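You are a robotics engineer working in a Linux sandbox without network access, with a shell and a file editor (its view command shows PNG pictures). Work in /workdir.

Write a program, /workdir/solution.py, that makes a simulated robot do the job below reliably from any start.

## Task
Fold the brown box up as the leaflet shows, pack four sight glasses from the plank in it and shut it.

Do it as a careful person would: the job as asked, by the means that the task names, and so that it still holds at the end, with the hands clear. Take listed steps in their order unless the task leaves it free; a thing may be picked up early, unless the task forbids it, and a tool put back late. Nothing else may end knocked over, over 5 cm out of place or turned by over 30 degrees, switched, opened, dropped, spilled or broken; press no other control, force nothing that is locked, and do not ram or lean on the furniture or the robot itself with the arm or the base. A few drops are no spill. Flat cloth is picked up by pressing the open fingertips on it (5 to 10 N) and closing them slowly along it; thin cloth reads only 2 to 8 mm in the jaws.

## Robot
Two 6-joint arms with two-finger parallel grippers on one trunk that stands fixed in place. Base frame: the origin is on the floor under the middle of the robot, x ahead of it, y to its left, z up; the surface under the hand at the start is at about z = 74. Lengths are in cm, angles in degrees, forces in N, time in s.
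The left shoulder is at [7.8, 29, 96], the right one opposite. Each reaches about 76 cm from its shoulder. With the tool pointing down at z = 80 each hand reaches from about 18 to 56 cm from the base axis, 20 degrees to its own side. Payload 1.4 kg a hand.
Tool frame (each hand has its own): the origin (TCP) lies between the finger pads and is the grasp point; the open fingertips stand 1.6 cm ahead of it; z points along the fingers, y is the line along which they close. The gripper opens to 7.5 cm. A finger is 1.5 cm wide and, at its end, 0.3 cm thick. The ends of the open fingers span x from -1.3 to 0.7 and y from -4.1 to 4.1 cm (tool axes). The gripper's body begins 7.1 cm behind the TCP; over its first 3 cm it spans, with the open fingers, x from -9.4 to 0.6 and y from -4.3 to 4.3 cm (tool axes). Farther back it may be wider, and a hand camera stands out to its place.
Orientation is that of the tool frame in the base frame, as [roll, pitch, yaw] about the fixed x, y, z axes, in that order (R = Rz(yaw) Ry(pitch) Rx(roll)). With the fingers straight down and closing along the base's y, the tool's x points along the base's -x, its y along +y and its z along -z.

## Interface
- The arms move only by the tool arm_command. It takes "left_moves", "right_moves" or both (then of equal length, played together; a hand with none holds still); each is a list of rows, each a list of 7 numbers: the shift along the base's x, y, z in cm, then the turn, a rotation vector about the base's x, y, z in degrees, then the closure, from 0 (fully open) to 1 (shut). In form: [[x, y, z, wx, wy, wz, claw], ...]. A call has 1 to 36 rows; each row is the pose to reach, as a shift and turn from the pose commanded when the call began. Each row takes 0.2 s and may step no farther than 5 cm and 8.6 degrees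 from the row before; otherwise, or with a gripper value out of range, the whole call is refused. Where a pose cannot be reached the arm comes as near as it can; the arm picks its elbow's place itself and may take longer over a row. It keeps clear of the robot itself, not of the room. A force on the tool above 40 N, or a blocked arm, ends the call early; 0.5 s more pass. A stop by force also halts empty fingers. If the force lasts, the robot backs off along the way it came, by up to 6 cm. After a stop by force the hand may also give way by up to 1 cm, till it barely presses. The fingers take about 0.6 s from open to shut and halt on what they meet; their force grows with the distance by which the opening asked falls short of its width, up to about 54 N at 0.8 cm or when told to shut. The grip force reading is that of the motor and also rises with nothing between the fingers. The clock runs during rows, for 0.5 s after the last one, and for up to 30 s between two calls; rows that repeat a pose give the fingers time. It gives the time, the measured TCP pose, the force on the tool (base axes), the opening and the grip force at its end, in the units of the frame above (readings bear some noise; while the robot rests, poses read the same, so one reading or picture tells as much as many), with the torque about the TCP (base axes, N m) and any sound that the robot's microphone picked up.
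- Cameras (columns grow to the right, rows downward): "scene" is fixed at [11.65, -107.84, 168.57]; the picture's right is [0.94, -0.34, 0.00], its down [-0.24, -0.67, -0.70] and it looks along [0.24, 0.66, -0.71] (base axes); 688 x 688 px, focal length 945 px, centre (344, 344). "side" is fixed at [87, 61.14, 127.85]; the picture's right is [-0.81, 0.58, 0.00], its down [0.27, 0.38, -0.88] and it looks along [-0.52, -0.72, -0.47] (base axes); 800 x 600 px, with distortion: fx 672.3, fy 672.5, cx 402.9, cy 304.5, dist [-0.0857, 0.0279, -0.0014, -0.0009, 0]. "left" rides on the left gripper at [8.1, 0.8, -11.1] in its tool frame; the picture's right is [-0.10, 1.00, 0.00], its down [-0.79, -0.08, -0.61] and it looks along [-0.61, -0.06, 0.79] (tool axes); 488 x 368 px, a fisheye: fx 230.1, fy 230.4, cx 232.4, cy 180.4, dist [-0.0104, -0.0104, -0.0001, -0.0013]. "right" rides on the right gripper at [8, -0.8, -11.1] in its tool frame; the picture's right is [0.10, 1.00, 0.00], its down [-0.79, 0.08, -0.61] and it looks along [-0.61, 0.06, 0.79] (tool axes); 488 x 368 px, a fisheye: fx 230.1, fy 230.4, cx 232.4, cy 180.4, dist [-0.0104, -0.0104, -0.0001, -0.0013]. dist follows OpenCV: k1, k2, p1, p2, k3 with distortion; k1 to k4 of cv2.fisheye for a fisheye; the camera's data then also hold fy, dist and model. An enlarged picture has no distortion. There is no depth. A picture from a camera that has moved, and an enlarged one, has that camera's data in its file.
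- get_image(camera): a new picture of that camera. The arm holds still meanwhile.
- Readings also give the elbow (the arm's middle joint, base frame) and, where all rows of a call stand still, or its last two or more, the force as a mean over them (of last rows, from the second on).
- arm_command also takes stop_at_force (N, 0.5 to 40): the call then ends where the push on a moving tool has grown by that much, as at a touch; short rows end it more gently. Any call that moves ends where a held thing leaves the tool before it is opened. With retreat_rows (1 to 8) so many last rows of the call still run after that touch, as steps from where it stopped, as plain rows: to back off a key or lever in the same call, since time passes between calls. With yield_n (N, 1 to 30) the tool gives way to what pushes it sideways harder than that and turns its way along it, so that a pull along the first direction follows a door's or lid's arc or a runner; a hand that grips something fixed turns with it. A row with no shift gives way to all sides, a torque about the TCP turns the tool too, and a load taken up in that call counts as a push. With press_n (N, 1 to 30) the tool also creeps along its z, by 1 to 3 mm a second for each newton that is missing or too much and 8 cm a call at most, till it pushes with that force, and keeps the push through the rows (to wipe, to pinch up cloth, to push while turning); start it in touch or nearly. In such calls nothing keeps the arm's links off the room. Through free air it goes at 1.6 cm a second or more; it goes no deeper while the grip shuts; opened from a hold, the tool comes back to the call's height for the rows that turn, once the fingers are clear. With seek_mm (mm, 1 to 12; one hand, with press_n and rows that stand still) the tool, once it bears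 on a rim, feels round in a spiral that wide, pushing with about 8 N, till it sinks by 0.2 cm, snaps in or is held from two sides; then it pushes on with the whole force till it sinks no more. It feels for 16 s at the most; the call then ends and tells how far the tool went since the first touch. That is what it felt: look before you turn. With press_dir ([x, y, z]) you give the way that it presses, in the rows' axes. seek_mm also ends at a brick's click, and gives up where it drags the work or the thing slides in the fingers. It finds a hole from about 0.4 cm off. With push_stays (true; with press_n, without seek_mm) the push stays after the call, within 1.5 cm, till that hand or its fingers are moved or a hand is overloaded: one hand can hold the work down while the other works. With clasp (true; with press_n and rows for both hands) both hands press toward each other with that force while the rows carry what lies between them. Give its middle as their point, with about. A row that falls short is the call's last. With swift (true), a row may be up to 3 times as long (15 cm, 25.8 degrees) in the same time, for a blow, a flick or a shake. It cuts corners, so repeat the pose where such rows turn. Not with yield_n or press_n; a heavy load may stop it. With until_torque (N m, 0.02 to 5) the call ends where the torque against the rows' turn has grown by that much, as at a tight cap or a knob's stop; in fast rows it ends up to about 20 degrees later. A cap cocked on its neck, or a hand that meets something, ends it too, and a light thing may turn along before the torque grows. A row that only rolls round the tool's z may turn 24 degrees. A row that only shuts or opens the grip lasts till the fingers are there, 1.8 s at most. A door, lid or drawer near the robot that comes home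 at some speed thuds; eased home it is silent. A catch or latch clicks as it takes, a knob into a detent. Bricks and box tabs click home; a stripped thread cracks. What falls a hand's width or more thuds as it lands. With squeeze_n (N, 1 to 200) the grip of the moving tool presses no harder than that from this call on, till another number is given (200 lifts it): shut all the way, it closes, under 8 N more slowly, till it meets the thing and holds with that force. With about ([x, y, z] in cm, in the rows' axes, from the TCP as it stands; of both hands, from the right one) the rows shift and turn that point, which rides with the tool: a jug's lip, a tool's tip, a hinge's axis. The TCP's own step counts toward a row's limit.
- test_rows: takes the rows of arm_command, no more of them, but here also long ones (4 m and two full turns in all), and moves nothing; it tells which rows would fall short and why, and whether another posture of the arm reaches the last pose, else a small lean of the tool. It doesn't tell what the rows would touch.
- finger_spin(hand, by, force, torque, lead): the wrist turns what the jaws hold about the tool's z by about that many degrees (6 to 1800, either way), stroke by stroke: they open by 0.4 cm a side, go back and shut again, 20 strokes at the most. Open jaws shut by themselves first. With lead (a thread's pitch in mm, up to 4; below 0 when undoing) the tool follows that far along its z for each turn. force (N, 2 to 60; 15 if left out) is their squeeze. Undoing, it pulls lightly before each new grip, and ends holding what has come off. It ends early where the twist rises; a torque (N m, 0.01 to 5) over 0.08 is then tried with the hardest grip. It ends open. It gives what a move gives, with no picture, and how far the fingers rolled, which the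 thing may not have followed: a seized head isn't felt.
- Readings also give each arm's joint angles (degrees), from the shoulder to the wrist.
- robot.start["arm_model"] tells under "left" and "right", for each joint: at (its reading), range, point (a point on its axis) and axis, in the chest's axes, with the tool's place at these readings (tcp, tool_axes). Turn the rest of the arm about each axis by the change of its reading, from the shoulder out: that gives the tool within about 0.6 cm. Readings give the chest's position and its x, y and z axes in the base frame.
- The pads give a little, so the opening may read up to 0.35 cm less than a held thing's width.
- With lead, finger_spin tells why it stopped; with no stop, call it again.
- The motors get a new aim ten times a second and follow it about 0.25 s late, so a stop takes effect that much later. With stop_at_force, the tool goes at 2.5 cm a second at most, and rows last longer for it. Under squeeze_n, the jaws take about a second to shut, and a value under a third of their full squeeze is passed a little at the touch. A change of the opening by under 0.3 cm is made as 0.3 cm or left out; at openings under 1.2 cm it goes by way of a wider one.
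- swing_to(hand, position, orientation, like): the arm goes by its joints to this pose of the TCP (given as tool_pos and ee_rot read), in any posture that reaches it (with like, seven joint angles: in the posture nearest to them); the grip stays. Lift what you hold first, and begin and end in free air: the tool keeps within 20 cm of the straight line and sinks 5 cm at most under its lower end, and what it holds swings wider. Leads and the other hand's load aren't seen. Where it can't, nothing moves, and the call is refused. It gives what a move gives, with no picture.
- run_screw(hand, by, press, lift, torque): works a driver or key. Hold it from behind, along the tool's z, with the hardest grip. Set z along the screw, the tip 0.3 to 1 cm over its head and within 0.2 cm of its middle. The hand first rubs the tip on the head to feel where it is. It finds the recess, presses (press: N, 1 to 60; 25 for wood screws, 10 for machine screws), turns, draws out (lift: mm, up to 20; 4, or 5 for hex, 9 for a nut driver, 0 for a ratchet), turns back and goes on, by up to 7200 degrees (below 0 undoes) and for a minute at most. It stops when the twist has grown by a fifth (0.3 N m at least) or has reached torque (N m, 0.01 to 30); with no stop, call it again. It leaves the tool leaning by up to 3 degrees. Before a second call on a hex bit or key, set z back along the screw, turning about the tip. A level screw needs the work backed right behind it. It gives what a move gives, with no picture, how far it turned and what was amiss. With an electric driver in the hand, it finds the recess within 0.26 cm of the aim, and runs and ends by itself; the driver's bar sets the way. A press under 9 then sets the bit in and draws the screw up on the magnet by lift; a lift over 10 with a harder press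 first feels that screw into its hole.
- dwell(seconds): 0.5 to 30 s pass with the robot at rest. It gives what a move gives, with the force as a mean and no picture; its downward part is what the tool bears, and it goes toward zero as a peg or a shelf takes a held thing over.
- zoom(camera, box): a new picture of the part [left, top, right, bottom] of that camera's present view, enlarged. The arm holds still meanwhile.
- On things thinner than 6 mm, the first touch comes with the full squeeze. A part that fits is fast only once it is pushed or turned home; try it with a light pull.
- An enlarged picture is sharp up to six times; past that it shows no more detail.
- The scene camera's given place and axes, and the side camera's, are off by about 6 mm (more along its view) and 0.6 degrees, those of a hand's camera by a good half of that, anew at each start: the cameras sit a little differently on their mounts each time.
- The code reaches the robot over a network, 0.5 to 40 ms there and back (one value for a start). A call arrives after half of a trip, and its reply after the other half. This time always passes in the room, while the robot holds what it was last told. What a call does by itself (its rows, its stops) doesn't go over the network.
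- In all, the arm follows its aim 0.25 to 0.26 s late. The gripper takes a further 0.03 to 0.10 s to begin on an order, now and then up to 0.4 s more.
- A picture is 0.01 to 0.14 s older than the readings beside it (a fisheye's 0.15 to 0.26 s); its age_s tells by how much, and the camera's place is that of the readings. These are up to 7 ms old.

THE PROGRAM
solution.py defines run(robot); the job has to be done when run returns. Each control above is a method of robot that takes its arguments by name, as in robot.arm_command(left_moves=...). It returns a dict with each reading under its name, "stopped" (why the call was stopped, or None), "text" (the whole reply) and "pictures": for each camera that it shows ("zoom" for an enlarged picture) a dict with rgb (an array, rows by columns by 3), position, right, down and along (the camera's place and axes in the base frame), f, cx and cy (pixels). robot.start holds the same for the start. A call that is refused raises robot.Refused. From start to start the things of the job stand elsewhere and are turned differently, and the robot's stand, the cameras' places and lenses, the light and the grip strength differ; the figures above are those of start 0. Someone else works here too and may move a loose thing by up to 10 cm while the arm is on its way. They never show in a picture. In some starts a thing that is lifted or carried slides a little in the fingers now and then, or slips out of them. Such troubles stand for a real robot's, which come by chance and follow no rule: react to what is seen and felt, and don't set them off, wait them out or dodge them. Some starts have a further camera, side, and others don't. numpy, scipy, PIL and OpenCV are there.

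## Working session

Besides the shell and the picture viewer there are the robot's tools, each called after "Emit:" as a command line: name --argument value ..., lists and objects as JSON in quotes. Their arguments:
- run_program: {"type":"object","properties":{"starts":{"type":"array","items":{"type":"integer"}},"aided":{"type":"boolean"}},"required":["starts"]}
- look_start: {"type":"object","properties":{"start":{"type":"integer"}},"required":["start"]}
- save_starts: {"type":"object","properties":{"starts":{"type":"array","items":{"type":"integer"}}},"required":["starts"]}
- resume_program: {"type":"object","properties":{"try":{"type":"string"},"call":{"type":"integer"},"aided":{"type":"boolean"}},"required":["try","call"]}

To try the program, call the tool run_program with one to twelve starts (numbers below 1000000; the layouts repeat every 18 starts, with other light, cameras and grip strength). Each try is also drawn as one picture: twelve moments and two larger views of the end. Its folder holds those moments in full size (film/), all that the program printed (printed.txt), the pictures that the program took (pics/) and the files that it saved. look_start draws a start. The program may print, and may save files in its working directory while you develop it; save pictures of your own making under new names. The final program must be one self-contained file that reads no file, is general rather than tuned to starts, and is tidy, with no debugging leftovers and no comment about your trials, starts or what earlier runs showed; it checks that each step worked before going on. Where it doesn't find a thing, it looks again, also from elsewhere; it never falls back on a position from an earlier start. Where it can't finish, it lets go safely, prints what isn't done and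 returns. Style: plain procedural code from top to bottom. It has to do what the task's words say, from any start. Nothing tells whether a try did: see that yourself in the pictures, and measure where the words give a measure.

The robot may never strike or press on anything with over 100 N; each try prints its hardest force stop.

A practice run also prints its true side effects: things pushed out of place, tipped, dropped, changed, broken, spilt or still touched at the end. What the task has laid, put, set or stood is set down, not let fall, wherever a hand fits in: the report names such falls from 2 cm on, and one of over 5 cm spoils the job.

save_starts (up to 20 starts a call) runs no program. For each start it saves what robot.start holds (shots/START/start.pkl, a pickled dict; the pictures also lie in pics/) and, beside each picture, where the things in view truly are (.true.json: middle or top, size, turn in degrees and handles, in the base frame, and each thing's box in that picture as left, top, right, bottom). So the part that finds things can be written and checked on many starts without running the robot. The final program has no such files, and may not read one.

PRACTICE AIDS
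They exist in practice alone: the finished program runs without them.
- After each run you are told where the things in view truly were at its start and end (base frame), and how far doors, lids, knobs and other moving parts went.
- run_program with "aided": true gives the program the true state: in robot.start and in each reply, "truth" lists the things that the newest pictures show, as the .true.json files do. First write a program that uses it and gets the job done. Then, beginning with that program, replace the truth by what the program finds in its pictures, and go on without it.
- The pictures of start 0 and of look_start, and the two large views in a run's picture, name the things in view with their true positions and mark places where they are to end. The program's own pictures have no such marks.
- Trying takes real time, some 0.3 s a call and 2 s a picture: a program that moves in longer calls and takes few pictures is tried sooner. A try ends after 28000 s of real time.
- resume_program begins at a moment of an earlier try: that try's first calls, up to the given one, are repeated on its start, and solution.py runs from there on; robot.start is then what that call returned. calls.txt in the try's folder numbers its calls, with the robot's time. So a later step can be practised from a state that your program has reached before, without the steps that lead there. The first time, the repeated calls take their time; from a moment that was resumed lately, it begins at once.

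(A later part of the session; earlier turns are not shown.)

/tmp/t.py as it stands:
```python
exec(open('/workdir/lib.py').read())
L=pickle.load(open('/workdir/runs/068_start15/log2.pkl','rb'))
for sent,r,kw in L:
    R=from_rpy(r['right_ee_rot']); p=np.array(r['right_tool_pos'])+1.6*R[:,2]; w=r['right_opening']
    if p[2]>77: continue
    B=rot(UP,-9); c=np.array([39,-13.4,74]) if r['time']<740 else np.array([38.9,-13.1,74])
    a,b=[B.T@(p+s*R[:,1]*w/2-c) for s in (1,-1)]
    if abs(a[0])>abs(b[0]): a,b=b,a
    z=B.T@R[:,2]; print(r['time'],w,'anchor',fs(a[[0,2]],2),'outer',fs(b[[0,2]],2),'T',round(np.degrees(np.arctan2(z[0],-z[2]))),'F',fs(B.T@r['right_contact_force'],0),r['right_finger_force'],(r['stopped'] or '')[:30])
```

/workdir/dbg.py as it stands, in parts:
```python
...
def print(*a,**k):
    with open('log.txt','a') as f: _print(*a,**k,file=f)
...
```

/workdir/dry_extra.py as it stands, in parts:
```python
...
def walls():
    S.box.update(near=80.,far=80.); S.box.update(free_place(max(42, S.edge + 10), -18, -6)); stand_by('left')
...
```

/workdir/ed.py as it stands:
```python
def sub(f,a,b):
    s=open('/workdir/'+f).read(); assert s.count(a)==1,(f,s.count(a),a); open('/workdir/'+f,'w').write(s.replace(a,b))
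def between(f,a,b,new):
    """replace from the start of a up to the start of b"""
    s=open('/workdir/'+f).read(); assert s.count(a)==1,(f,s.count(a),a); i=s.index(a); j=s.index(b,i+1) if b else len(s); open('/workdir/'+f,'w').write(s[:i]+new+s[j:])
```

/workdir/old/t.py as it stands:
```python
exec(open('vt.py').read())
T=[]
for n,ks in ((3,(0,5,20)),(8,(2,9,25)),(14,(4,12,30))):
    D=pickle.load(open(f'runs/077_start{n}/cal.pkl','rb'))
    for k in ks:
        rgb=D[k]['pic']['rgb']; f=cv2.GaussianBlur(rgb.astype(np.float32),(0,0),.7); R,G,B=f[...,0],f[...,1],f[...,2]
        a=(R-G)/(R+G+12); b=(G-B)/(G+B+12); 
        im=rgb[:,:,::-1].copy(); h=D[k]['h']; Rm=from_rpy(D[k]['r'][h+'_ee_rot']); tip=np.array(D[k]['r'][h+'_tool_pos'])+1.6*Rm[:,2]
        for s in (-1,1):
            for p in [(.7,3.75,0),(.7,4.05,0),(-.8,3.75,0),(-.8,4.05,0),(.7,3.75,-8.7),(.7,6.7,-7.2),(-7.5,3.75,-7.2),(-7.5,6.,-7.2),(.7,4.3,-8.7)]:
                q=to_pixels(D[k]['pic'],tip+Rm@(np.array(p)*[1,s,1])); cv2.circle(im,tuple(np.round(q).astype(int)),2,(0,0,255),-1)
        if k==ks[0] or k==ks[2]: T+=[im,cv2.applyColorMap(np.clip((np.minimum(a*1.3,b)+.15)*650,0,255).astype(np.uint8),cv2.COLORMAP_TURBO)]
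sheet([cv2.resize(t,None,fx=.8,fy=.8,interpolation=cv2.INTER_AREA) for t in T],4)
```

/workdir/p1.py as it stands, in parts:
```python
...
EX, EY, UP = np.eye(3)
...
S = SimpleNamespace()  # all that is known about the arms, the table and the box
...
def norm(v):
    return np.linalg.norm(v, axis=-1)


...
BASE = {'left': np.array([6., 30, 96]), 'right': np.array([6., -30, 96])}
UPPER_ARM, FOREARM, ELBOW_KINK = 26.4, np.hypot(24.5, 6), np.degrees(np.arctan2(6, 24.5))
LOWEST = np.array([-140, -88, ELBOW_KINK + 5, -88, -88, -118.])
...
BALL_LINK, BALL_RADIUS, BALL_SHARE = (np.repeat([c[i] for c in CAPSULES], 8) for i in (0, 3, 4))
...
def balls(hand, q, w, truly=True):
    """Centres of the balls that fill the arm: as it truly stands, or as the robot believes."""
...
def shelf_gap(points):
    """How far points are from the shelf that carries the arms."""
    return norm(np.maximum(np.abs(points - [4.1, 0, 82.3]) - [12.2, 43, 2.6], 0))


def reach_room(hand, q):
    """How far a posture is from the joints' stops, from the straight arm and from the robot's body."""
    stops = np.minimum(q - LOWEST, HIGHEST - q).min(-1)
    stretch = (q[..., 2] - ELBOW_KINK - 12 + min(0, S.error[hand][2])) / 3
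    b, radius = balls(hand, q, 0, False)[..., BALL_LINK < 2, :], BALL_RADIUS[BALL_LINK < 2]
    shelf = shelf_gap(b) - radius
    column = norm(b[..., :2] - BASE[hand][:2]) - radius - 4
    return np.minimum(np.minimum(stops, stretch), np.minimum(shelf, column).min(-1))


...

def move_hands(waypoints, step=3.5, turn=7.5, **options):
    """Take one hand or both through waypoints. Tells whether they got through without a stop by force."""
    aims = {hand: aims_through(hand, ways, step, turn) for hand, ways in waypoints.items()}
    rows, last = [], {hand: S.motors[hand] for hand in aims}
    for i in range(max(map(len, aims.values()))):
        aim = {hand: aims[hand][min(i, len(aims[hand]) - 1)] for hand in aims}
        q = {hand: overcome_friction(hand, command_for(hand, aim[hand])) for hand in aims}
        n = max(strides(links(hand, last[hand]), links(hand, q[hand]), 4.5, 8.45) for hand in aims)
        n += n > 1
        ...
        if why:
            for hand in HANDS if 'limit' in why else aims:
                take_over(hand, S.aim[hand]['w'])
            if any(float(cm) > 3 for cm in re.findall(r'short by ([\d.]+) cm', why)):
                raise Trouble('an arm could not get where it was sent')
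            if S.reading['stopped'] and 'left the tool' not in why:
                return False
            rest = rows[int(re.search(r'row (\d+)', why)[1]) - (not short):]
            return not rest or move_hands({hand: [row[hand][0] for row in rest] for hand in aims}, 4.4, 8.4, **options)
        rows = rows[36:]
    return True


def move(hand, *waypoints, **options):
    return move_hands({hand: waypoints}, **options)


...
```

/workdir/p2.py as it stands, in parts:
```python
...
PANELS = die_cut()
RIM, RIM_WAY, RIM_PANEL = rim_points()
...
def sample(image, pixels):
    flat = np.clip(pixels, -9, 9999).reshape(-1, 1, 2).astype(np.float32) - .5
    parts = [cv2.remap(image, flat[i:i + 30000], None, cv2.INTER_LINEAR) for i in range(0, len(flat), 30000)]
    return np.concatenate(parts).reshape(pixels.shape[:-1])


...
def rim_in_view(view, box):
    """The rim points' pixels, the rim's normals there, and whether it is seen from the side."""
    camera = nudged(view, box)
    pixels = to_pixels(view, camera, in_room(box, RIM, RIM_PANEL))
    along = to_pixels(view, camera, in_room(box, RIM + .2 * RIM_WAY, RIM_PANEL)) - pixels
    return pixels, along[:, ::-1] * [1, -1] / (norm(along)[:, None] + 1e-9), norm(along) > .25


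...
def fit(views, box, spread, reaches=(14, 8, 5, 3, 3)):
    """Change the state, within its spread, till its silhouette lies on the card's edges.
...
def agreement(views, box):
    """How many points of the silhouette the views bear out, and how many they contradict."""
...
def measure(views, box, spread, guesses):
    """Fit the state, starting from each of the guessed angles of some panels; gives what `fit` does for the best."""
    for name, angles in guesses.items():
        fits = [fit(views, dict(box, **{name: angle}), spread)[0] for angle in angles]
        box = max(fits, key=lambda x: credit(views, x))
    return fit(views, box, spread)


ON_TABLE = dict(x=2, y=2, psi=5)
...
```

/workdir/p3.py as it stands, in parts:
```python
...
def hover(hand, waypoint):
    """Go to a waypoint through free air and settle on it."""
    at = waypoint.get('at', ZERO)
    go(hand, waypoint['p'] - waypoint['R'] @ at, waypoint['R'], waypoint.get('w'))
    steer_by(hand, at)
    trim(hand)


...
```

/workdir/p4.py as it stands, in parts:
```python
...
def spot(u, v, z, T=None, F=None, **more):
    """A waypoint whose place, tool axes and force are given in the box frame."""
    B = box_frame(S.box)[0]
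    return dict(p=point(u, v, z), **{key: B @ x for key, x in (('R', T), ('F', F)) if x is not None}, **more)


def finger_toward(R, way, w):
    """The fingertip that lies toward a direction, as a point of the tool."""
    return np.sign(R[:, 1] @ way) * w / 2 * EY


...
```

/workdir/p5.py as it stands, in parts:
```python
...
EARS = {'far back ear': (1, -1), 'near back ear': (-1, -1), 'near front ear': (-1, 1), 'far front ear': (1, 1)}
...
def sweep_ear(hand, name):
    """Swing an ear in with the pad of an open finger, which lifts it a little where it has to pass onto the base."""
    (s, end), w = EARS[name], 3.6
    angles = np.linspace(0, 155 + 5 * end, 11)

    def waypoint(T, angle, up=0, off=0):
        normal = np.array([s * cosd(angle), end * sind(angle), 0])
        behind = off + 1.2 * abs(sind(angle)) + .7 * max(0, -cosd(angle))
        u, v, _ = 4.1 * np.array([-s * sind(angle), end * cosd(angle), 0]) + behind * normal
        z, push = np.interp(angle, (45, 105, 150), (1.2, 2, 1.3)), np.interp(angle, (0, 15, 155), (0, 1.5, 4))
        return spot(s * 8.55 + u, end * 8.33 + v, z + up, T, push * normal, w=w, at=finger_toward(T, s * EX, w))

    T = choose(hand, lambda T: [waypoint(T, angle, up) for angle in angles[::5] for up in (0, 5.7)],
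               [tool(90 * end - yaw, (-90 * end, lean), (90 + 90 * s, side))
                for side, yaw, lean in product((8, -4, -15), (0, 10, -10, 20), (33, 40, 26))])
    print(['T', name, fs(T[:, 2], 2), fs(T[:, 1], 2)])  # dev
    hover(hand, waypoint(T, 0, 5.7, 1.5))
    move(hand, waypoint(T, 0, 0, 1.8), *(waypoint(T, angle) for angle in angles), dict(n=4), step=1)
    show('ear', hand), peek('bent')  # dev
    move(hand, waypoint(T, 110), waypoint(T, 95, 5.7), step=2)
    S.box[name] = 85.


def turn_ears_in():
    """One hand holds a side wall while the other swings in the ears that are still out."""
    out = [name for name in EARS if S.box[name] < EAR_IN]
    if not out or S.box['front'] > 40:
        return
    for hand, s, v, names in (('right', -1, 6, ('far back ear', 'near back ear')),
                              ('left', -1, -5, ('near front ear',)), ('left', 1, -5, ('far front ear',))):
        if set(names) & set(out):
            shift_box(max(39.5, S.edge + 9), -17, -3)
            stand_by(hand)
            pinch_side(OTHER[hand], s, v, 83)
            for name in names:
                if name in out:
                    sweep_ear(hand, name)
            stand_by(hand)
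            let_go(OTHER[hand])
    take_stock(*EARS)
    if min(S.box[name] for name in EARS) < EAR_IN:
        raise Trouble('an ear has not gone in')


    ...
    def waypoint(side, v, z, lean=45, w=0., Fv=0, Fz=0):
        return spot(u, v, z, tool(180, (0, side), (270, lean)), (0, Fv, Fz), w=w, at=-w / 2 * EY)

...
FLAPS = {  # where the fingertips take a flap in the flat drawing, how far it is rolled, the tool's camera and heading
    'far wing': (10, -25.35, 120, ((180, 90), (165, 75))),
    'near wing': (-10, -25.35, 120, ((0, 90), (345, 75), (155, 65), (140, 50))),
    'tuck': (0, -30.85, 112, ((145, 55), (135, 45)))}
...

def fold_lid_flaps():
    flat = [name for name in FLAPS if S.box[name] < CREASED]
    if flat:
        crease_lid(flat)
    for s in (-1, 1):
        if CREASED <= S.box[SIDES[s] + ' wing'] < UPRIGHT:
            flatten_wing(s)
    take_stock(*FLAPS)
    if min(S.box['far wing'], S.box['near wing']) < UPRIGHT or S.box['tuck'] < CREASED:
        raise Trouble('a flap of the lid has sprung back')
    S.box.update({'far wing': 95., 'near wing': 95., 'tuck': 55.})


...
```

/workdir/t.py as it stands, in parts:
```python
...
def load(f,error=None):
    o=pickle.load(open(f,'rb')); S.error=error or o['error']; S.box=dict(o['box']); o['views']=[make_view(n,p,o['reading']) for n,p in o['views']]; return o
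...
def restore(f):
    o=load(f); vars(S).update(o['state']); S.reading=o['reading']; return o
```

```bash
cd /workdir; nproc; cat > z4.py <<'E'
exec(open('/workdir/t.py').read())
rows=[]
for f in sorted(glob.glob('runs/102_*/look*.pkl')):
    o=pickle.load(open(f,'rb'))
    if 'raise_wall:1215' not in o['where'] or len(o['views'])!=2: continue
    o=restore(f); V=o['views']; t=o['true']
    name='far' if t.get('far',0)>2.5 or S.box['far']>2 else 'near'
    if name not in t: continue
    r=[]
    for ang in (8,30,55,80):
        x=fit(V,dict(S.box,**{name:ang,name+' back ear':2.}),{**ON_TABLE,name:15,name+' back ear':5})[0]; r.append((x[name],*agreement(V,x)))
    rows.append((f,name,t[name],r))
pickle.dump(rows,open('/tmp/walls.pkl','wb'))
E
OMP_NUM_THREADS=1 python3 z4.py > /tmp/z4.out 2>&1 &
grep -E "^\['T'|  ear |== bent|stock|Trouble" runs/102_start{18,19,20,21}/log.txt | sed 's/runs.102_//; s/.log.txt//' | cut -c1-150 | awk '/flap/{skip=1} {print}' | head -120
```

```text
2
start18:['T', 'far back ear', '-0.12 0.54 -0.83', '-0.99 -0.00 0.14']
start18:  ear r 6.62 -4.93 1.66 |e 1.2 0.5 0.4 |r 1 -3 1 |F -3 -0 1 | 3.59 0.0
start18:== bent #486 t608 box 37.3 -17.9 -13 (e -0.22 0.15 0.1) F 78 N 82 Fbe 159
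start18:['T', 'near back ear', '0.12 0.54 -0.83', '-0.99 -0.00 -0.14']
start18:  ear r -6.75 -5.19 1.23 |e -1.3 0.2 -0.1 |r 1 3 0 |F 0 -1 1 | 3.59 0.0
start18:== bent #491 t620 box 37.3 -17.9 -13 (e -0.22 0.15 0.1) F 74 Fbe 84 Nbe 168
start18:['T', 'near front ear', '-0.20 -0.64 -0.74', '0.92 0.13 -0.36']
start18:  ear l -5.41 6.15 1.67 |e 0.7 1.3 0.4 |r 3 0 2 |F 5 15 19 | 3.59 0.2
start18:== bent #527 t673 box 39.5 -19.8 -16 (e -0.31 0.65 2.8) N 82 Nfe 121
start18:['T', 'far front ear', '0.05 -0.64 -0.76', '0.92 -0.26 0.28']
start18:  ear l 7.25 4.39 1.93 |e 1.1 -0.4 0.6 |r -1 -3 0 |F -3 2 2 | 3.59 0.0
start18:== bent #546 t710 box 40.0 -19.9 -14 (e -0.27 0.38 -0.9) F 83 Ffe 172
start18:== see take_stock:827 #555 t728 box 40.0 -19.9 -14 (e -0.07 0.13 -0.8) Nfe 65(85)
start18:== stock #555 t728 box 40.0 -19.9 -14 (e -0.07 0.13 -0.8)
start18:Trouble: an ear has not gone in
start18:== see take_stock:827 #565 t738 box 40.0 -19.9 -14 (e -0.11 0.09 -0.6)
start18:== stock #565 t738 box 40.0 -19.9 -14 (e -0.11 0.09 -0.6) Nfe 65(4)
start18:['T', 'near front ear', '-0.20 -0.64 -0.74', '0.92 0.13 -0.36']
start18:  ear l -6.29 4.77 1.97 |e -0.1 -0.1 0.7 |r 1 1 1 |F -2 5 5 | 3.59 0.2
start18:== bent #584 t773 box 40.1 -20.2 -15 (e -0.22 0.45 0.8) F 81 N 82 Nfe 147
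start18:== see take_stock:827 #593 t791 box 40.3 -20.1 -15 (e -0.20 0.13 -0.5) N 80(83) Nfe 77(85)
start18:== stock #593 t791 box 40.3 -20.1 -15 (e -0.20 0.13 -0.5)
start18:== see take_stock:827 #805 t1129 box 38.5 -11.7 -9 (e -0.30 0.35 0.2) tk 42(56) Fw 93(95)
start18:== stock #805 t1129 box 38.5 -11.7 -9 (e -0.30 0.35 0.2) tk 42(28) Fw 93(100) Nw 96(104)
start18:Trouble: a flap of the lid has sprung back
start18:== see take_stock:827 #815 t1139 box 38.5 -11.7 -9 (e -0.30 0.59 0.3) tk 42(28) Fw 93(100) Nw 96(104)
start18:== stock #815 t1139 box 38.5 -11.7 -9 (e -0.30 0.59 0.3) tk 42(32) Fw 93(100) Nw 96(104)
start18:== see take_stock:827 #856 t1209 box 38.3 -12.0 -8 (e -0.33 0.15 -0.1) tk 56(56) Fw 93(100) Nw 96(104)
start18:== stock #856 t1209 box 38.3 -12.0 -8 (e -0.33 0.15 -0.1) Nw 96(108)
start18:== see take_stock:827 #875 t1241 box 38.2 -12.2 -9 (e -0.23 0.23 0.5) Fbe 83(88) top 85(86) bk 24(23)
start18:== stock #875 t1241 box 38.2 -12.2 -9 (e -0.23 0.23 0.5)
start18:== see take_stock:827 #1058 t1479 box 38.5 -11.7 -10 (e -0.25 0.26 0.6) lid 94(87)
start18:== stock #1058 t1479 box 38.5 -11.7 -10 (e -0.25 0.26 0.6) lid 94(87) tk 86(40)
start18:Trouble: the lid is not shut with its tuck inside
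start18:== see take_stock:827 #1068 t1488 box 38.5 -11.7 -10 (e -0.25 0.25 0.6) lid 94(87) tk 86(40)
start18:== stock #1068 t1488 box 38.5 -11.7 -10 (e -0.25 0.25 0.6) lid 94(87) tk 86(40)
start18:Trouble: the lid is not shut with its tuck inside
start18:== see take_stock:827 #1078 t1498 box 38.5 -11.7 -10 (e -0.35 0.18 0.6) lid 94(87) tk 86(40)
start18:== stock #1078 t1498 box 38.5 -11.7 -10 (e -0.35 0.18 0.6) lid 94(87) tk 86(40)
start18:== see take_stock:827 #1141 t1572 box 38.5 -11.7 -10 (e -0.30 0.24 0.6) lid 95(87)
start18:== stock #1141 t1572 box 38.5 -11.7 -10 (e -0.30 0.24 0.6) lid 95(87) tk 84(40)
start18:Trouble: the lid is not shut with its tuck inside
start18:== see take_stock:827 #1151 t1581 box 38.5 -11.7 -10 (e -0.24 0.30 0.7) lid 95(88) tk 84(40)
start18:== stock #1151 t1581 box 38.5 -11.7 -10 (e -0.24 0.30 0.7) lid 95(88) tk 84(40)
start18:Trouble: the lid is not shut with its tuck inside
start19:['T', 'far back ear', '-0.12 0.54 -0.83', '-0.99 -0.00 0.14']
start19:  ear r 6.98 -4.81 1.77 |e 1.5 0.6 0.5 |r 1 -3 0 |F -3 -1 1 | 3.57 0.1
start19:== bent #408 t520 box 39.7 -18.3 -4 (e -0.72 0.35 -1.1) F 77 N 82 Fbe 163
start19:['T', 'near back ear', '0.11 0.64 -0.76', '-0.99 -0.00 -0.14']
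start19:  ear r -6.38 -4.71 1.66 |e -0.9 0.7 0.4 |r 2 3 -0 |F 3 -2 -2 | 3.57 0.2
start19:== bent #414 t532 box 40.1 -18.1 -4 (e -1.12 0.15 -1.1) Fbe 86 Nbe 166
start19:['T', 'near front ear', '-0.20 -0.64 -0.74', '0.97 -0.00 -0.26']
start19:  ear l -6.60 4.77 1.61 |e -0.5 -0.1 0.3 |r -0 1 -0 |F 1 1 4 | 3.61 0.1
start19:== bent #432 t572 box 40.0 -18.2 -4 (e -0.90 0.49 -0.5) Nfe 156
start19:['T', 'far front ear', '0.20 -0.64 -0.74', '0.92 -0.13 0.36']
start19:  ear l 7.14 4.52 2.11 |e 1.0 -0.3 0.8 |r -1 -3 0 |F -1 2 3 | 3.57 0.0
start19:== bent #451 t608 box 39.9 -18.4 -4 (e -0.65 0.95 -0.4) F 83 Ffe 172
start19:== see take_stock:827 #460 t624 box 39.9 -18.3 -4 (e -0.88 0.47 -0.0)
start19:== stock #460 t624 box 39.9 -18.3 -4 (e -0.88 0.47 -0.0)
start19:== see take_stock:827 #647 t907 box 38.3 -12.2 -9 (e -0.56 0.60 -0.0) top 85(86) Fw 94(95)
start19:== stock #647 t907 box 38.3 -12.2 -9 (e -0.56 0.60 -0.0) Fw 94(100)
start19:== see take_stock:827 #665 t938 box 38.5 -12.0 -9 (e -0.71 0.49 0.4) bk 26(25)
start19:== stock #665 t938 box 38.5 -12.0 -9 (e -0.71 0.49 0.4)
start19:== see take_stock:827 #841 t1171 box 38.7 -11.5 -10 (e -0.74 0.64 0.3) top 83(90)
start19:== stock #841 t1171 box 38.7 -11.5 -10 (e -0.74 0.64 0.3) top 83(90) tk 84(56)
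start19:Trouble: the lid is not shut with its tuck inside
start19:== see take_stock:827 #851 t1180 box 38.7 -11.5 -10 (e -0.64 0.59 0.5) top 83(90) bk 87(80)
start19:== stock #851 t1180 box 38.7 -11.5 -10 (e -0.64 0.59 0.5) top 83(90) bk 87(80)
start19:Trouble: the lid is not shut with its tuck inside
start19:== see take_stock:827 #861 t1190 box 38.7 -11.5 -10 (e -0.69 0.55 0.6) top 83(90) bk 87(80)
start19:== stock #861 t1190 box 38.7 -11.5 -10 (e -0.69 0.55 0.6) top 83(90) bk 87(80)
start19:Trouble: the lid is not shut with its tuck inside
start19:== see take_stock:827 #871 t1201 box 38.7 -11.5 -10 (e -0.70 0.57 0.5) top 83(90) tk 84(44)
start19:== stock #871 t1201 box 38.7 -11.5 -10 (e -0.70 0.57 0.5) top 83(90) tk 84(108)
start20:['T', 'far back ear', '-0.12 0.54 -0.83', '-0.99 -0.00 0.14']
start20:  ear r 6.97 -4.98 1.35 |e 1.5 0.4 0.1 |r 1 -3 -0 |F -3 -0 1 | 3.58 0.1
start20:== bent #455 t580 box 38.9 -17.3 -5 (e -0.05 -0.44 -0.2) F 77 Fbe 165
start20:['T', 'near back ear', '0.12 0.54 -0.83', '-0.99 -0.00 -0.14']
start20:  ear r -6.56 -5.33 1.22 |e -1.1 0.0 -0.1 |r 1 3 -1 |F 2 -1 0 | 3.55 0.2
start20:== bent #460 t591 box 39.1 -17.2 -5 (e -0.25 -0.54 -0.2) Fbe 87 Nbe 166
start20:['T', 'near front ear', '-0.20 -0.64 -0.74', '0.92 0.13 -0.36']
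start20:  ear l -5.88 5.70 1.78 |e 0.3 0.9 0.5 |r 2 -0 1 |F 2 14 17 | 3.58 0.1
start20:== bent #476 t628 box 39.0 -17.6 -6 (e -0.10 -0.01 1.0) Nfe 133
start20:['T', 'far front ear', '0.20 -0.64 -0.74', '0.92 -0.13 0.36']
start20:  ear l 6.82 4.97 2.10 |e 0.7 0.1 0.8 |r -1 -2 1 |F -7 7 9 | 3.55 0.0
start20:== bent #495 t670 box 38.6 -18.1 -5 (e 0.62 0.36 -0.4) F 81 Ffe 172
start20:== see take_stock:827 #504 t685 box 38.7 -17.8 -5 (e -0.33 -0.47 0.2)
start20:== stock #504 t685 box 38.7 -17.8 -5 (e -0.33 -0.47 0.2)
start20:== see take_stock:827 #693 t971 box 38.5 -11.2 -7 (e -0.06 -0.38 -0.4) top 75(86) Fw 96(95)
start20:== stock #693 t971 box 38.5 -11.2 -7 (e -0.06 -0.38 -0.4) top 75(86) Nw 96(108)
start20:== see take_stock:827 #713 t1005 box 38.5 -11.1 -8 (e -0.13 -0.25 0.3) top 74(86) bk 24(23)
start20:== stock #713 t1005 box 38.5 -11.1 -8 (e -0.13 -0.25 0.3) top 74(86)
start20:== see take_stock:827 #891 t1237 box 38.6 -11.0 -9 (e -0.19 -0.29 -0.0) top 73(90) in 106(90)
start20:== stock #891 t1237 box 38.6 -11.0 -9 (e -0.19 -0.29 -0.0) top 73(90) in 106(90)
start20:Trouble: the lid is not shut with its tuck inside
start20:== see take_stock:827 #901 t1246 box 38.6 -11.0 -9 (e -0.21 -0.26 -0.1) top 73(90) in 106(90)
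start20:== stock #901 t1246 box 38.6 -11.0 -9 (e -0.21 -0.26 -0.1) top 73(90) in 106(90)
start20:Trouble: the lid is not shut with its tuck inside
start20:== see take_stock:827 #911 t1257 box 38.6 -11.0 -9 (e -0.11 -0.27 0.0) top 73(90) in 106(90)
start20:== stock #911 t1257 box 38.6 -11.0 -9 (e -0.11 -0.27 0.0) top 73(90) in 106(90)
start20:Trouble: the lid is not shut with its tuck inside
start20:== see take_stock:827 #921 t1268 box 38.6 -11.0 -9 (e -0.11 -0.24 0.0) top 73(90) in 106(90)
start20:== stock #921 t1268 box 38.6 -11.0 -9 (e -0.11 -0.24 0.0) top 73(90) in 106(90)
start20:Trouble: the lid is not shut with its tuck inside
start21:['T', 'far back ear', '-0.12 0.54 -0.83', '-0.99 -0.00 0.14']
start21:  ear r 6.90 -5.03 1.60 |e 1.4 0.4 0.3 |r 1 -4 1 |F -1 -0 1 | 3.6 0.1
start21:== bent #512 t624 box 38.7 -17.5 -5 (e -0.00 -0.56 0.2) F 78 Fbe 161
start21:['T', 'near back ear', '0.12 0.54 -0.83', '-0.99 -0.00 -0.14']
start21:  ear r -6.32 -4.80 1.49 |e -0.9 0.6 0.2 |r 1 3 -0 |F 3 -2 -1 | 3.59 0.1
start21:== bent #518 t637 box 39.1 -17.2 -5 (e -0.40 -0.86 0.2) Fbe 85 Nbe 168
start21:['T', 'near front ear', '-0.20 -0.64 -0.74', '0.92 0.13 -0.36']
start21:  ear l -5.85 5.66 1.84 |e 0.3 0.8 0.5 |r 2 1 1 |F 7 12 18 | 3.59 0.0
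start21:== bent #539 t675 box 39.2 -18.0 -7 (e -0.04 0.02 1.6) Nfe 129
start21:['T', 'far front ear', '0.20 -0.64 -0.74', '0.92 -0.13 0.36']
start21:  ear l 7.17 4.90 2.17 |e 1.0 0.1 0.9 |r -1 -2 2 |F -4 4 4 | 3.59 0.2
start21:== bent #562 t714 box 39.6 -18.9 -6 (e 0.06 0.51 -0.4) F 84 Ffe 162
start21:== see take_stock:827 #571 t728 box 39.0 -18.0 -6 (e 0.21 -0.70 -0.3) Nfe 69(85)
start21:== stock #571 t728 box 39.0 -18.0 -6 (e 0.21 -0.70 -0.3)
start21:== see take_stock:827 #761 t1008 box 37.7 -10.7 -8 (e 0.20 -0.35 -0.2) top 79(86) Fw 96(95)
start21:== stock #761 t1008 box 37.7 -10.7 -8 (e 0.20 -0.35 -0.2) top 79(86) Fw 96(104)
```

```bash
cd /workdir; cp -r p?.py /tmp/ ; python3 - <<'E'
from ed import *
sub('p1.py','''    b, radius = balls(hand, q, 0, False)[..., BALL_LINK < 2, :], BALL_RADIUS[BALL_LINK < 2]
    shelf = shelf_gap(b) - radius
    column = norm(b[..., :2] - BASE[hand][:2]) - radius - 4
    return np.minimum(np.minimum(stops, stretch), np.minimum(shelf, column).min(-1))
''','''    b = balls(hand, q, 0, False)
    shelf_or_column = np.minimum(shelf_gap(b), norm(b[..., :2] - BASE[hand][:2]) - 4) - BALL_RADIUS
    mast = norm(b[..., :2] - MAST) - 4 - BALL_RADIUS
    return np.min([stops, stretch, shelf_or_column[..., BALL_LINK < 2].min(-1), mast.min(-1)], 0)
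''')
sub('p1.py','''UPPER_ARM, FOREARM''','''MAST = np.array([-7., 0])
UPPER_ARM, FOREARM''')
sub('p1.py','def move_hands(waypoints, step=3.5, turn=7.5, **options):','def move_hands(waypoints, step=3.5, turn=7.5, restarts=5, **options):')
sub('p1.py','''            if any(float(cm) > 3 for cm in re.findall(r'short by ([\\d.]+) cm', why)):''','''            if not restarts or any(float(cm) > 3 for cm in re.findall(r'short by ([\\d.]+) cm', why)):''')
sub('p1.py','''            return not rest or move_hands({hand: [row[hand][0] for row in rest] for hand in aims}, 4.4, 8.4, **options)
''','''            waypoints = {hand: [row[hand][0] for row in rest] for hand in aims}
            return not rest or move_hands(waypoints, 4.4, 8.4, restarts - 1, **options)
''')
sub('p5.py','''    angles = np.linspace(0, 155 + 5 * end, 11)
''','''    angles = np.linspace(min(0, S.box[name]), 155 + 5 * end, 11)
''')
sub('p5.py','''        z, push = np.interp(angle, (45, 105, 150), (1.2, 2, 1.3)), np.interp(angle, (0, 15, 155), (0, 1.5, 4))
        return spot(s * 8.55 + u, end * 8.33 + v, z + up, T, push * normal, w=w, at=finger_toward(T, s * EX, w))
''','''        z, push = np.interp(angle, (45, 105, 150), (1.2, 2, 1.3)), np.interp(angle, (0, 15, 155), (0, 1.5, 4))
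        at = finger_toward(T, s * EX, w)
        z += max(0, 2 * T[2] @ at - .3)  # the other finger has to clear the base
        return spot(s * 8.55 + u, end * 8.33 + v, z + up, T, push * normal, w=w, at=at)
''')
sub('p5.py','''(0, 10, -10, 20), (33, 40, 26))])''','''(0, 10, -10, 20), (33, 40, 26))], 2.5)''')
sub('p5.py','''    hover(hand, waypoint(T, 0, 5.7, 1.5))
    move(hand, waypoint(T, 0, 0, 1.8),''','''    hover(hand, waypoint(T, angles[0], 5.7, 1.7))
    move(hand, waypoint(T, angles[0], 0, 1.9),''')
E
cat > z5.py <<'E'
exec(open('/workdir/t.py').read())
def curve(views,name):
    _, crease, way, _ = PANELS[name]
    i = (RIM_PANEL == list(PANELS).index(name)) & ((RIM[:, :2] - crease) @ way > .8); out=[]
    for angle in np.arange(-48,116,4.):
        box = dict(S.box, **{name: angle}); e=[]
        for view in views:
            pixels, normals, _ = rim_in_view(view, box)
            probes = pixels[i] + normals[i] * np.arange(-1.5, 2)[:, None, None]
            slope = np.abs(sum(sample(image, probes) * n for image, n in zip(view['slopes'], normals[i].T))).max(0)
            e.append(np.mean(np.minimum(slope / .06, 1) * (sample(view['brown'], probes).max(0) > .6)))
        out.append((*agreement(views,box),sum(e)))
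    return np.array(out)
rows=[]
for f in sorted(glob.glob('runs/102_*/look*.pkl')):
    o=pickle.load(open(f,'rb')); w=o['where']
    if 'take_stock' not in w or len(o['views'])!=2: continue
    if 'turn_ears_in' in w: names=list(EARS)
    elif 'fold_lid_flaps' in w: names=list(FLAPS)
    else: continue
    o=restore(f); V=o['views']; t=o['stale']
    S.box,_,sure=measure(V,S.box,ON_TABLE,{})
    for n in names: rows.append((f,n,t.get(n),S.box[n],curve(V,n)))
pickle.dump(rows,open('/tmp/flaps.pkl','wb'))
E
OMP_NUM_THREADS=1 python3 z5.py; cat /tmp/z4.out; ls /tmp/walls.pkl /tmp/flaps.pkl
```

```text
/tmp/flaps.pkl
/tmp/walls.pkl
```

```bash
cd /workdir; cat > z6.py <<'E'
import pickle,numpy as np
W=pickle.load(open('/tmp/walls.pkl','rb'))
for k in (2,3,4,6,10):
    e=np.array([max(r,key=lambda x:x[1]-k*x[2])[0]-t for f,n,t,r in W]); print(k,len(e),e.std().round(1),[(W[i][0][14:16],W[i][2],round(e[i])) for i in np.flatnonzero(abs(e)>7)])
F=pickle.load(open('/tmp/flaps.pkl','rb')); A=np.arange(-48,116,4.)
for k,d in ((2,80),(4,80),(4,160)):
    print('weights',k,d)
    for f,n,t,x,c in F:
        m=(c[:,0]-k*c[:,1])/d+c[:,2]
        if 'ear' not in n: m[A<0]=-99
        best=A[np.argmax(m)]; thr={'tuck':36}.get(n,66 if 'ear' in n else 83)
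        adv=m[A>=thr].max()-m[A<thr].max()
        if t is not None and (abs(best-t)>12 or t<thr+3 or adv<.12): print('  ',f[14:16],f[-8:-4],n,round(t),best,'adv',adv.round(2))
E
python3 z6.py | head -120
```

```text
2 113 5.4 [('18', 25.1, 9), ('18', 72.8, -36), ('21', 22.6, 8), ('24', 32.1, 11), ('26', 78.1, -17), ('26', 31.6, 10), ('31', 82.8, -13), ('31', 89.6, -15), ('32', 22.6, 9), ('32', 32.5, 9), ('33', 35.8, 8)]
3 113 5.1 [('18', 25.1, 9), ('18', 72.8, -36), ('21', 22.6, 8), ('24', 32.1, 11), ('26', 31.6, 10), ('31', 82.8, -13), ('31', 89.6, -15), ('32', 22.6, 9), ('32', 32.5, 9), ('33', 35.8, 8)]
4 113 4.9 [('18', 25.1, 9), ('18', 72.8, -36), ('21', 22.6, 8), ('24', 32.1, 11), ('26', 31.6, 10), ('31', 89.6, -15), ('32', 22.6, 9), ('32', 32.5, 9), ('33', 35.8, 8)]
6 113 3.7 [('18', 25.1, 9), ('18', 72.8, -9), ('21', 22.6, 8), ('24', 32.1, 11), ('26', 31.6, 10), ('31', 89.6, -15), ('32', 22.6, 9), ('32', 32.5, 16), ('33', 35.8, 8)]
10 113 3.5 [('18', 25.1, 9), ('18', 72.8, -9), ('21', 22.6, 8), ('24', 32.1, 11), ('26', 31.6, 10), ('31', 89.6, -15), ('32', 22.6, 9), ('33', 35.8, 8)]
weights 2 80
   18 0555 near front ear 65 64.0 adv -0.1
   18 0555 far front ear 172 92.0 adv 0.87
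   18 0805 tuck 42 28.0 adv -0.27
   18 0856 near wing 96 108.0 adv 4.78
   19 0460 far front ear 172 100.0 adv 1.24
   20 0504 near front ear 70 72.0 adv 0.08
   20 0504 far front ear 172 100.0 adv 1.26
   20 0693 near wing 96 108.0 adv 2.33
   21 0571 near front ear 69 68.0 adv 0.03
   21 0571 far front ear 162 92.0 adv 0.74
   23 0504 far front ear 156 88.0 adv 0.74
   24 0661 near front ear 16 20.0 adv -1.09
   24 0661 far front ear 142 80.0 adv 0.7
   24 0916 near wing 96 72.0 adv 0.97
   24 0931 far wing 96 108.0 adv 3.34
   26 0448 near front ear 16 20.0 adv -0.75
   26 0448 far front ear 137 84.0 adv 0.42
   26 0497 near front ear 17 20.0 adv -0.86
   26 0531 near front ear 66 68.0 adv 0.02
   26 0727 near wing 96 76.0 adv 0.94
   26 0727 tuck 54 36.0 adv 0.15
   26 0764 tuck 54 36.0 adv 0.02
   31 0603 near back ear -44 -44.0 adv -2.06
   31 0603 near front ear 69 72.0 adv 0.25
   31 0603 far front ear 166 88.0 adv 1.52
   31 0636 near back ear -44 -40.0 adv -1.89
   31 0636 near front ear 32 36.0 adv -1.03
   31 0688 near back ear -44 -40.0 adv -1.76
   31 0688 near front ear 54 56.0 adv -0.4
   31 0737 near back ear -44 -40.0 adv -2.01
   31 0737 near front ear 57 60.0 adv -0.29
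   32 0521 near front ear 61 64.0 adv -0.07
   32 0521 far front ear 154 84.0 adv 0.83
   32 0553 near front ear 62 64.0 adv -0.17
   33 0550 far front ear 139 84.0 adv 0.59
   34 0680 near front ear 63 64.0 adv -0.06
   34 0680 far front ear 172 96.0 adv 0.98
   35 0512 far front ear 171 92.0 adv 0.8
weights 4 80
   18 0555 near front ear 65 64.0 adv -0.1
   18 0555 far front ear 172 92.0 adv 0.89
   18 0805 tuck 42 28.0 adv -0.27
   18 0856 near wing 96 108.0 adv 6.2
   19 0460 far front ear 172 100.0 adv 1.49
   20 0504 near front ear 70 72.0 adv 0.08
   20 0504 far front ear 172 100.0 adv 1.38
   20 0693 near wing 96 108.0 adv 2.75
   21 0571 near front ear 69 68.0 adv 0.03
   21 0571 far front ear 162 92.0 adv 0.74
   23 0504 far front ear 156 88.0 adv 0.79
   24 0661 near front ear 16 20.0 adv -1.11
   24 0661 far front ear 142 80.0 adv 0.68
   24 0916 near wing 96 72.0 adv 0.97
   24 0931 far wing 96 108.0 adv 4.37
   26 0448 near front ear 16 20.0 adv -0.75
   26 0448 far front ear 137 84.0 adv 0.42
   26 0497 near front ear 17 20.0 adv -0.86
   26 0531 near front ear 66 68.0 adv 0.02
   26 0727 near wing 96 76.0 adv 0.96
   26 0727 tuck 54 40.0 adv 0.39
   26 0764 tuck 54 36.0 adv 0.02
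   31 0603 near back ear -44 -44.0 adv -2.18
   31 0603 near front ear 69 72.0 adv 0.25
   31 0603 far front ear 166 88.0 adv 1.72
   31 0636 near back ear -44 -40.0 adv -1.99
   31 0636 near front ear 32 36.0 adv -1.03
   31 0688 near back ear -44 -40.0 adv -1.66
   31 0688 near front ear 54 56.0 adv -0.4
   31 0737 near back ear -44 -40.0 adv -2.03
   31 0737 near front ear 57 60.0 adv -0.29
   32 0521 near front ear 61 64.0 adv -0.07
   32 0521 far front ear 154 84.0 adv 0.83
   32 0553 near front ear 62 64.0 adv -0.17
   33 0550 far front ear 139 84.0 adv 0.59
   34 0680 near front ear 63 64.0 adv -0.06
   34 0680 far front ear 172 96.0 adv 1.15
   35 0512 far front ear 171 92.0 adv 0.83
weights 4 160
   18 0555 near front ear 65 64.0 adv -0.1
   18 0555 far front ear 172 92.0 adv 0.78
   18 0805 tuck 42 28.0 adv -0.21
   19 0460 far front ear 172 100.0 adv 1.11
   20 0504 near front ear 70 72.0 adv 0.08
   20 0504 far front ear 172 100.0 adv 1.13
   20 0693 tuck 55 36.0 adv 0.18
   21 0571 near front ear 69 68.0 adv 0.03
   21 0571 far front ear 162 92.0 adv 0.71
   23 0504 far front ear 156 84.0 adv 0.67
   24 0661 near front ear 16 20.0 adv -0.98
   24 0661 far front ear 142 80.0 adv 0.62
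   24 0916 near wing 96 72.0 adv 0.59
   24 0931 far wing 96 108.0 adv 2.98
   26 0448 near front ear 16 20.0 adv -0.7
   26 0448 far front ear 137 84.0 adv 0.34
   26 0497 near front ear 17 20.0 adv -0.84
   26 0531 near front ear 66 68.0 adv 0.03
   26 0727 near wing 96 76.0 adv 0.59
   26 0727 tuck 54 96.0 adv 0.17
   26 0764 far wing 95 108.0 adv 2.51
   26 0764 tuck 54 32.0 adv -0.01
   31 0603 near back ear -44 -44.0 adv -1.83
   31 0603 near front ear 69 72.0 adv 0.25
   31 0603 far front ear 166 88.0 adv 1.4
   31 0636 near back ear -44 -40.0 adv -1.7
   31 0636 near front ear 32 36.0 adv -1.02
   31 0688 near back ear -44 -40.0 adv -1.6
   31 0688 near front ear 54 56.0 adv -0.4
   31 0737 near back ear -44 -40.0 adv -1.73
   31 0737 near front ear 57 60.0 adv -0.29
   32 0521 near front ear 61 64.0 adv -0.06
   32 0521 far front ear 154 88.0 adv 0.78
   32 0553 near front ear 62 64.0 adv -0.17
   33 0550 far front ear 139 80.0 adv 0.56
   34 0680 near front ear 63 64.0 adv -0.06
```

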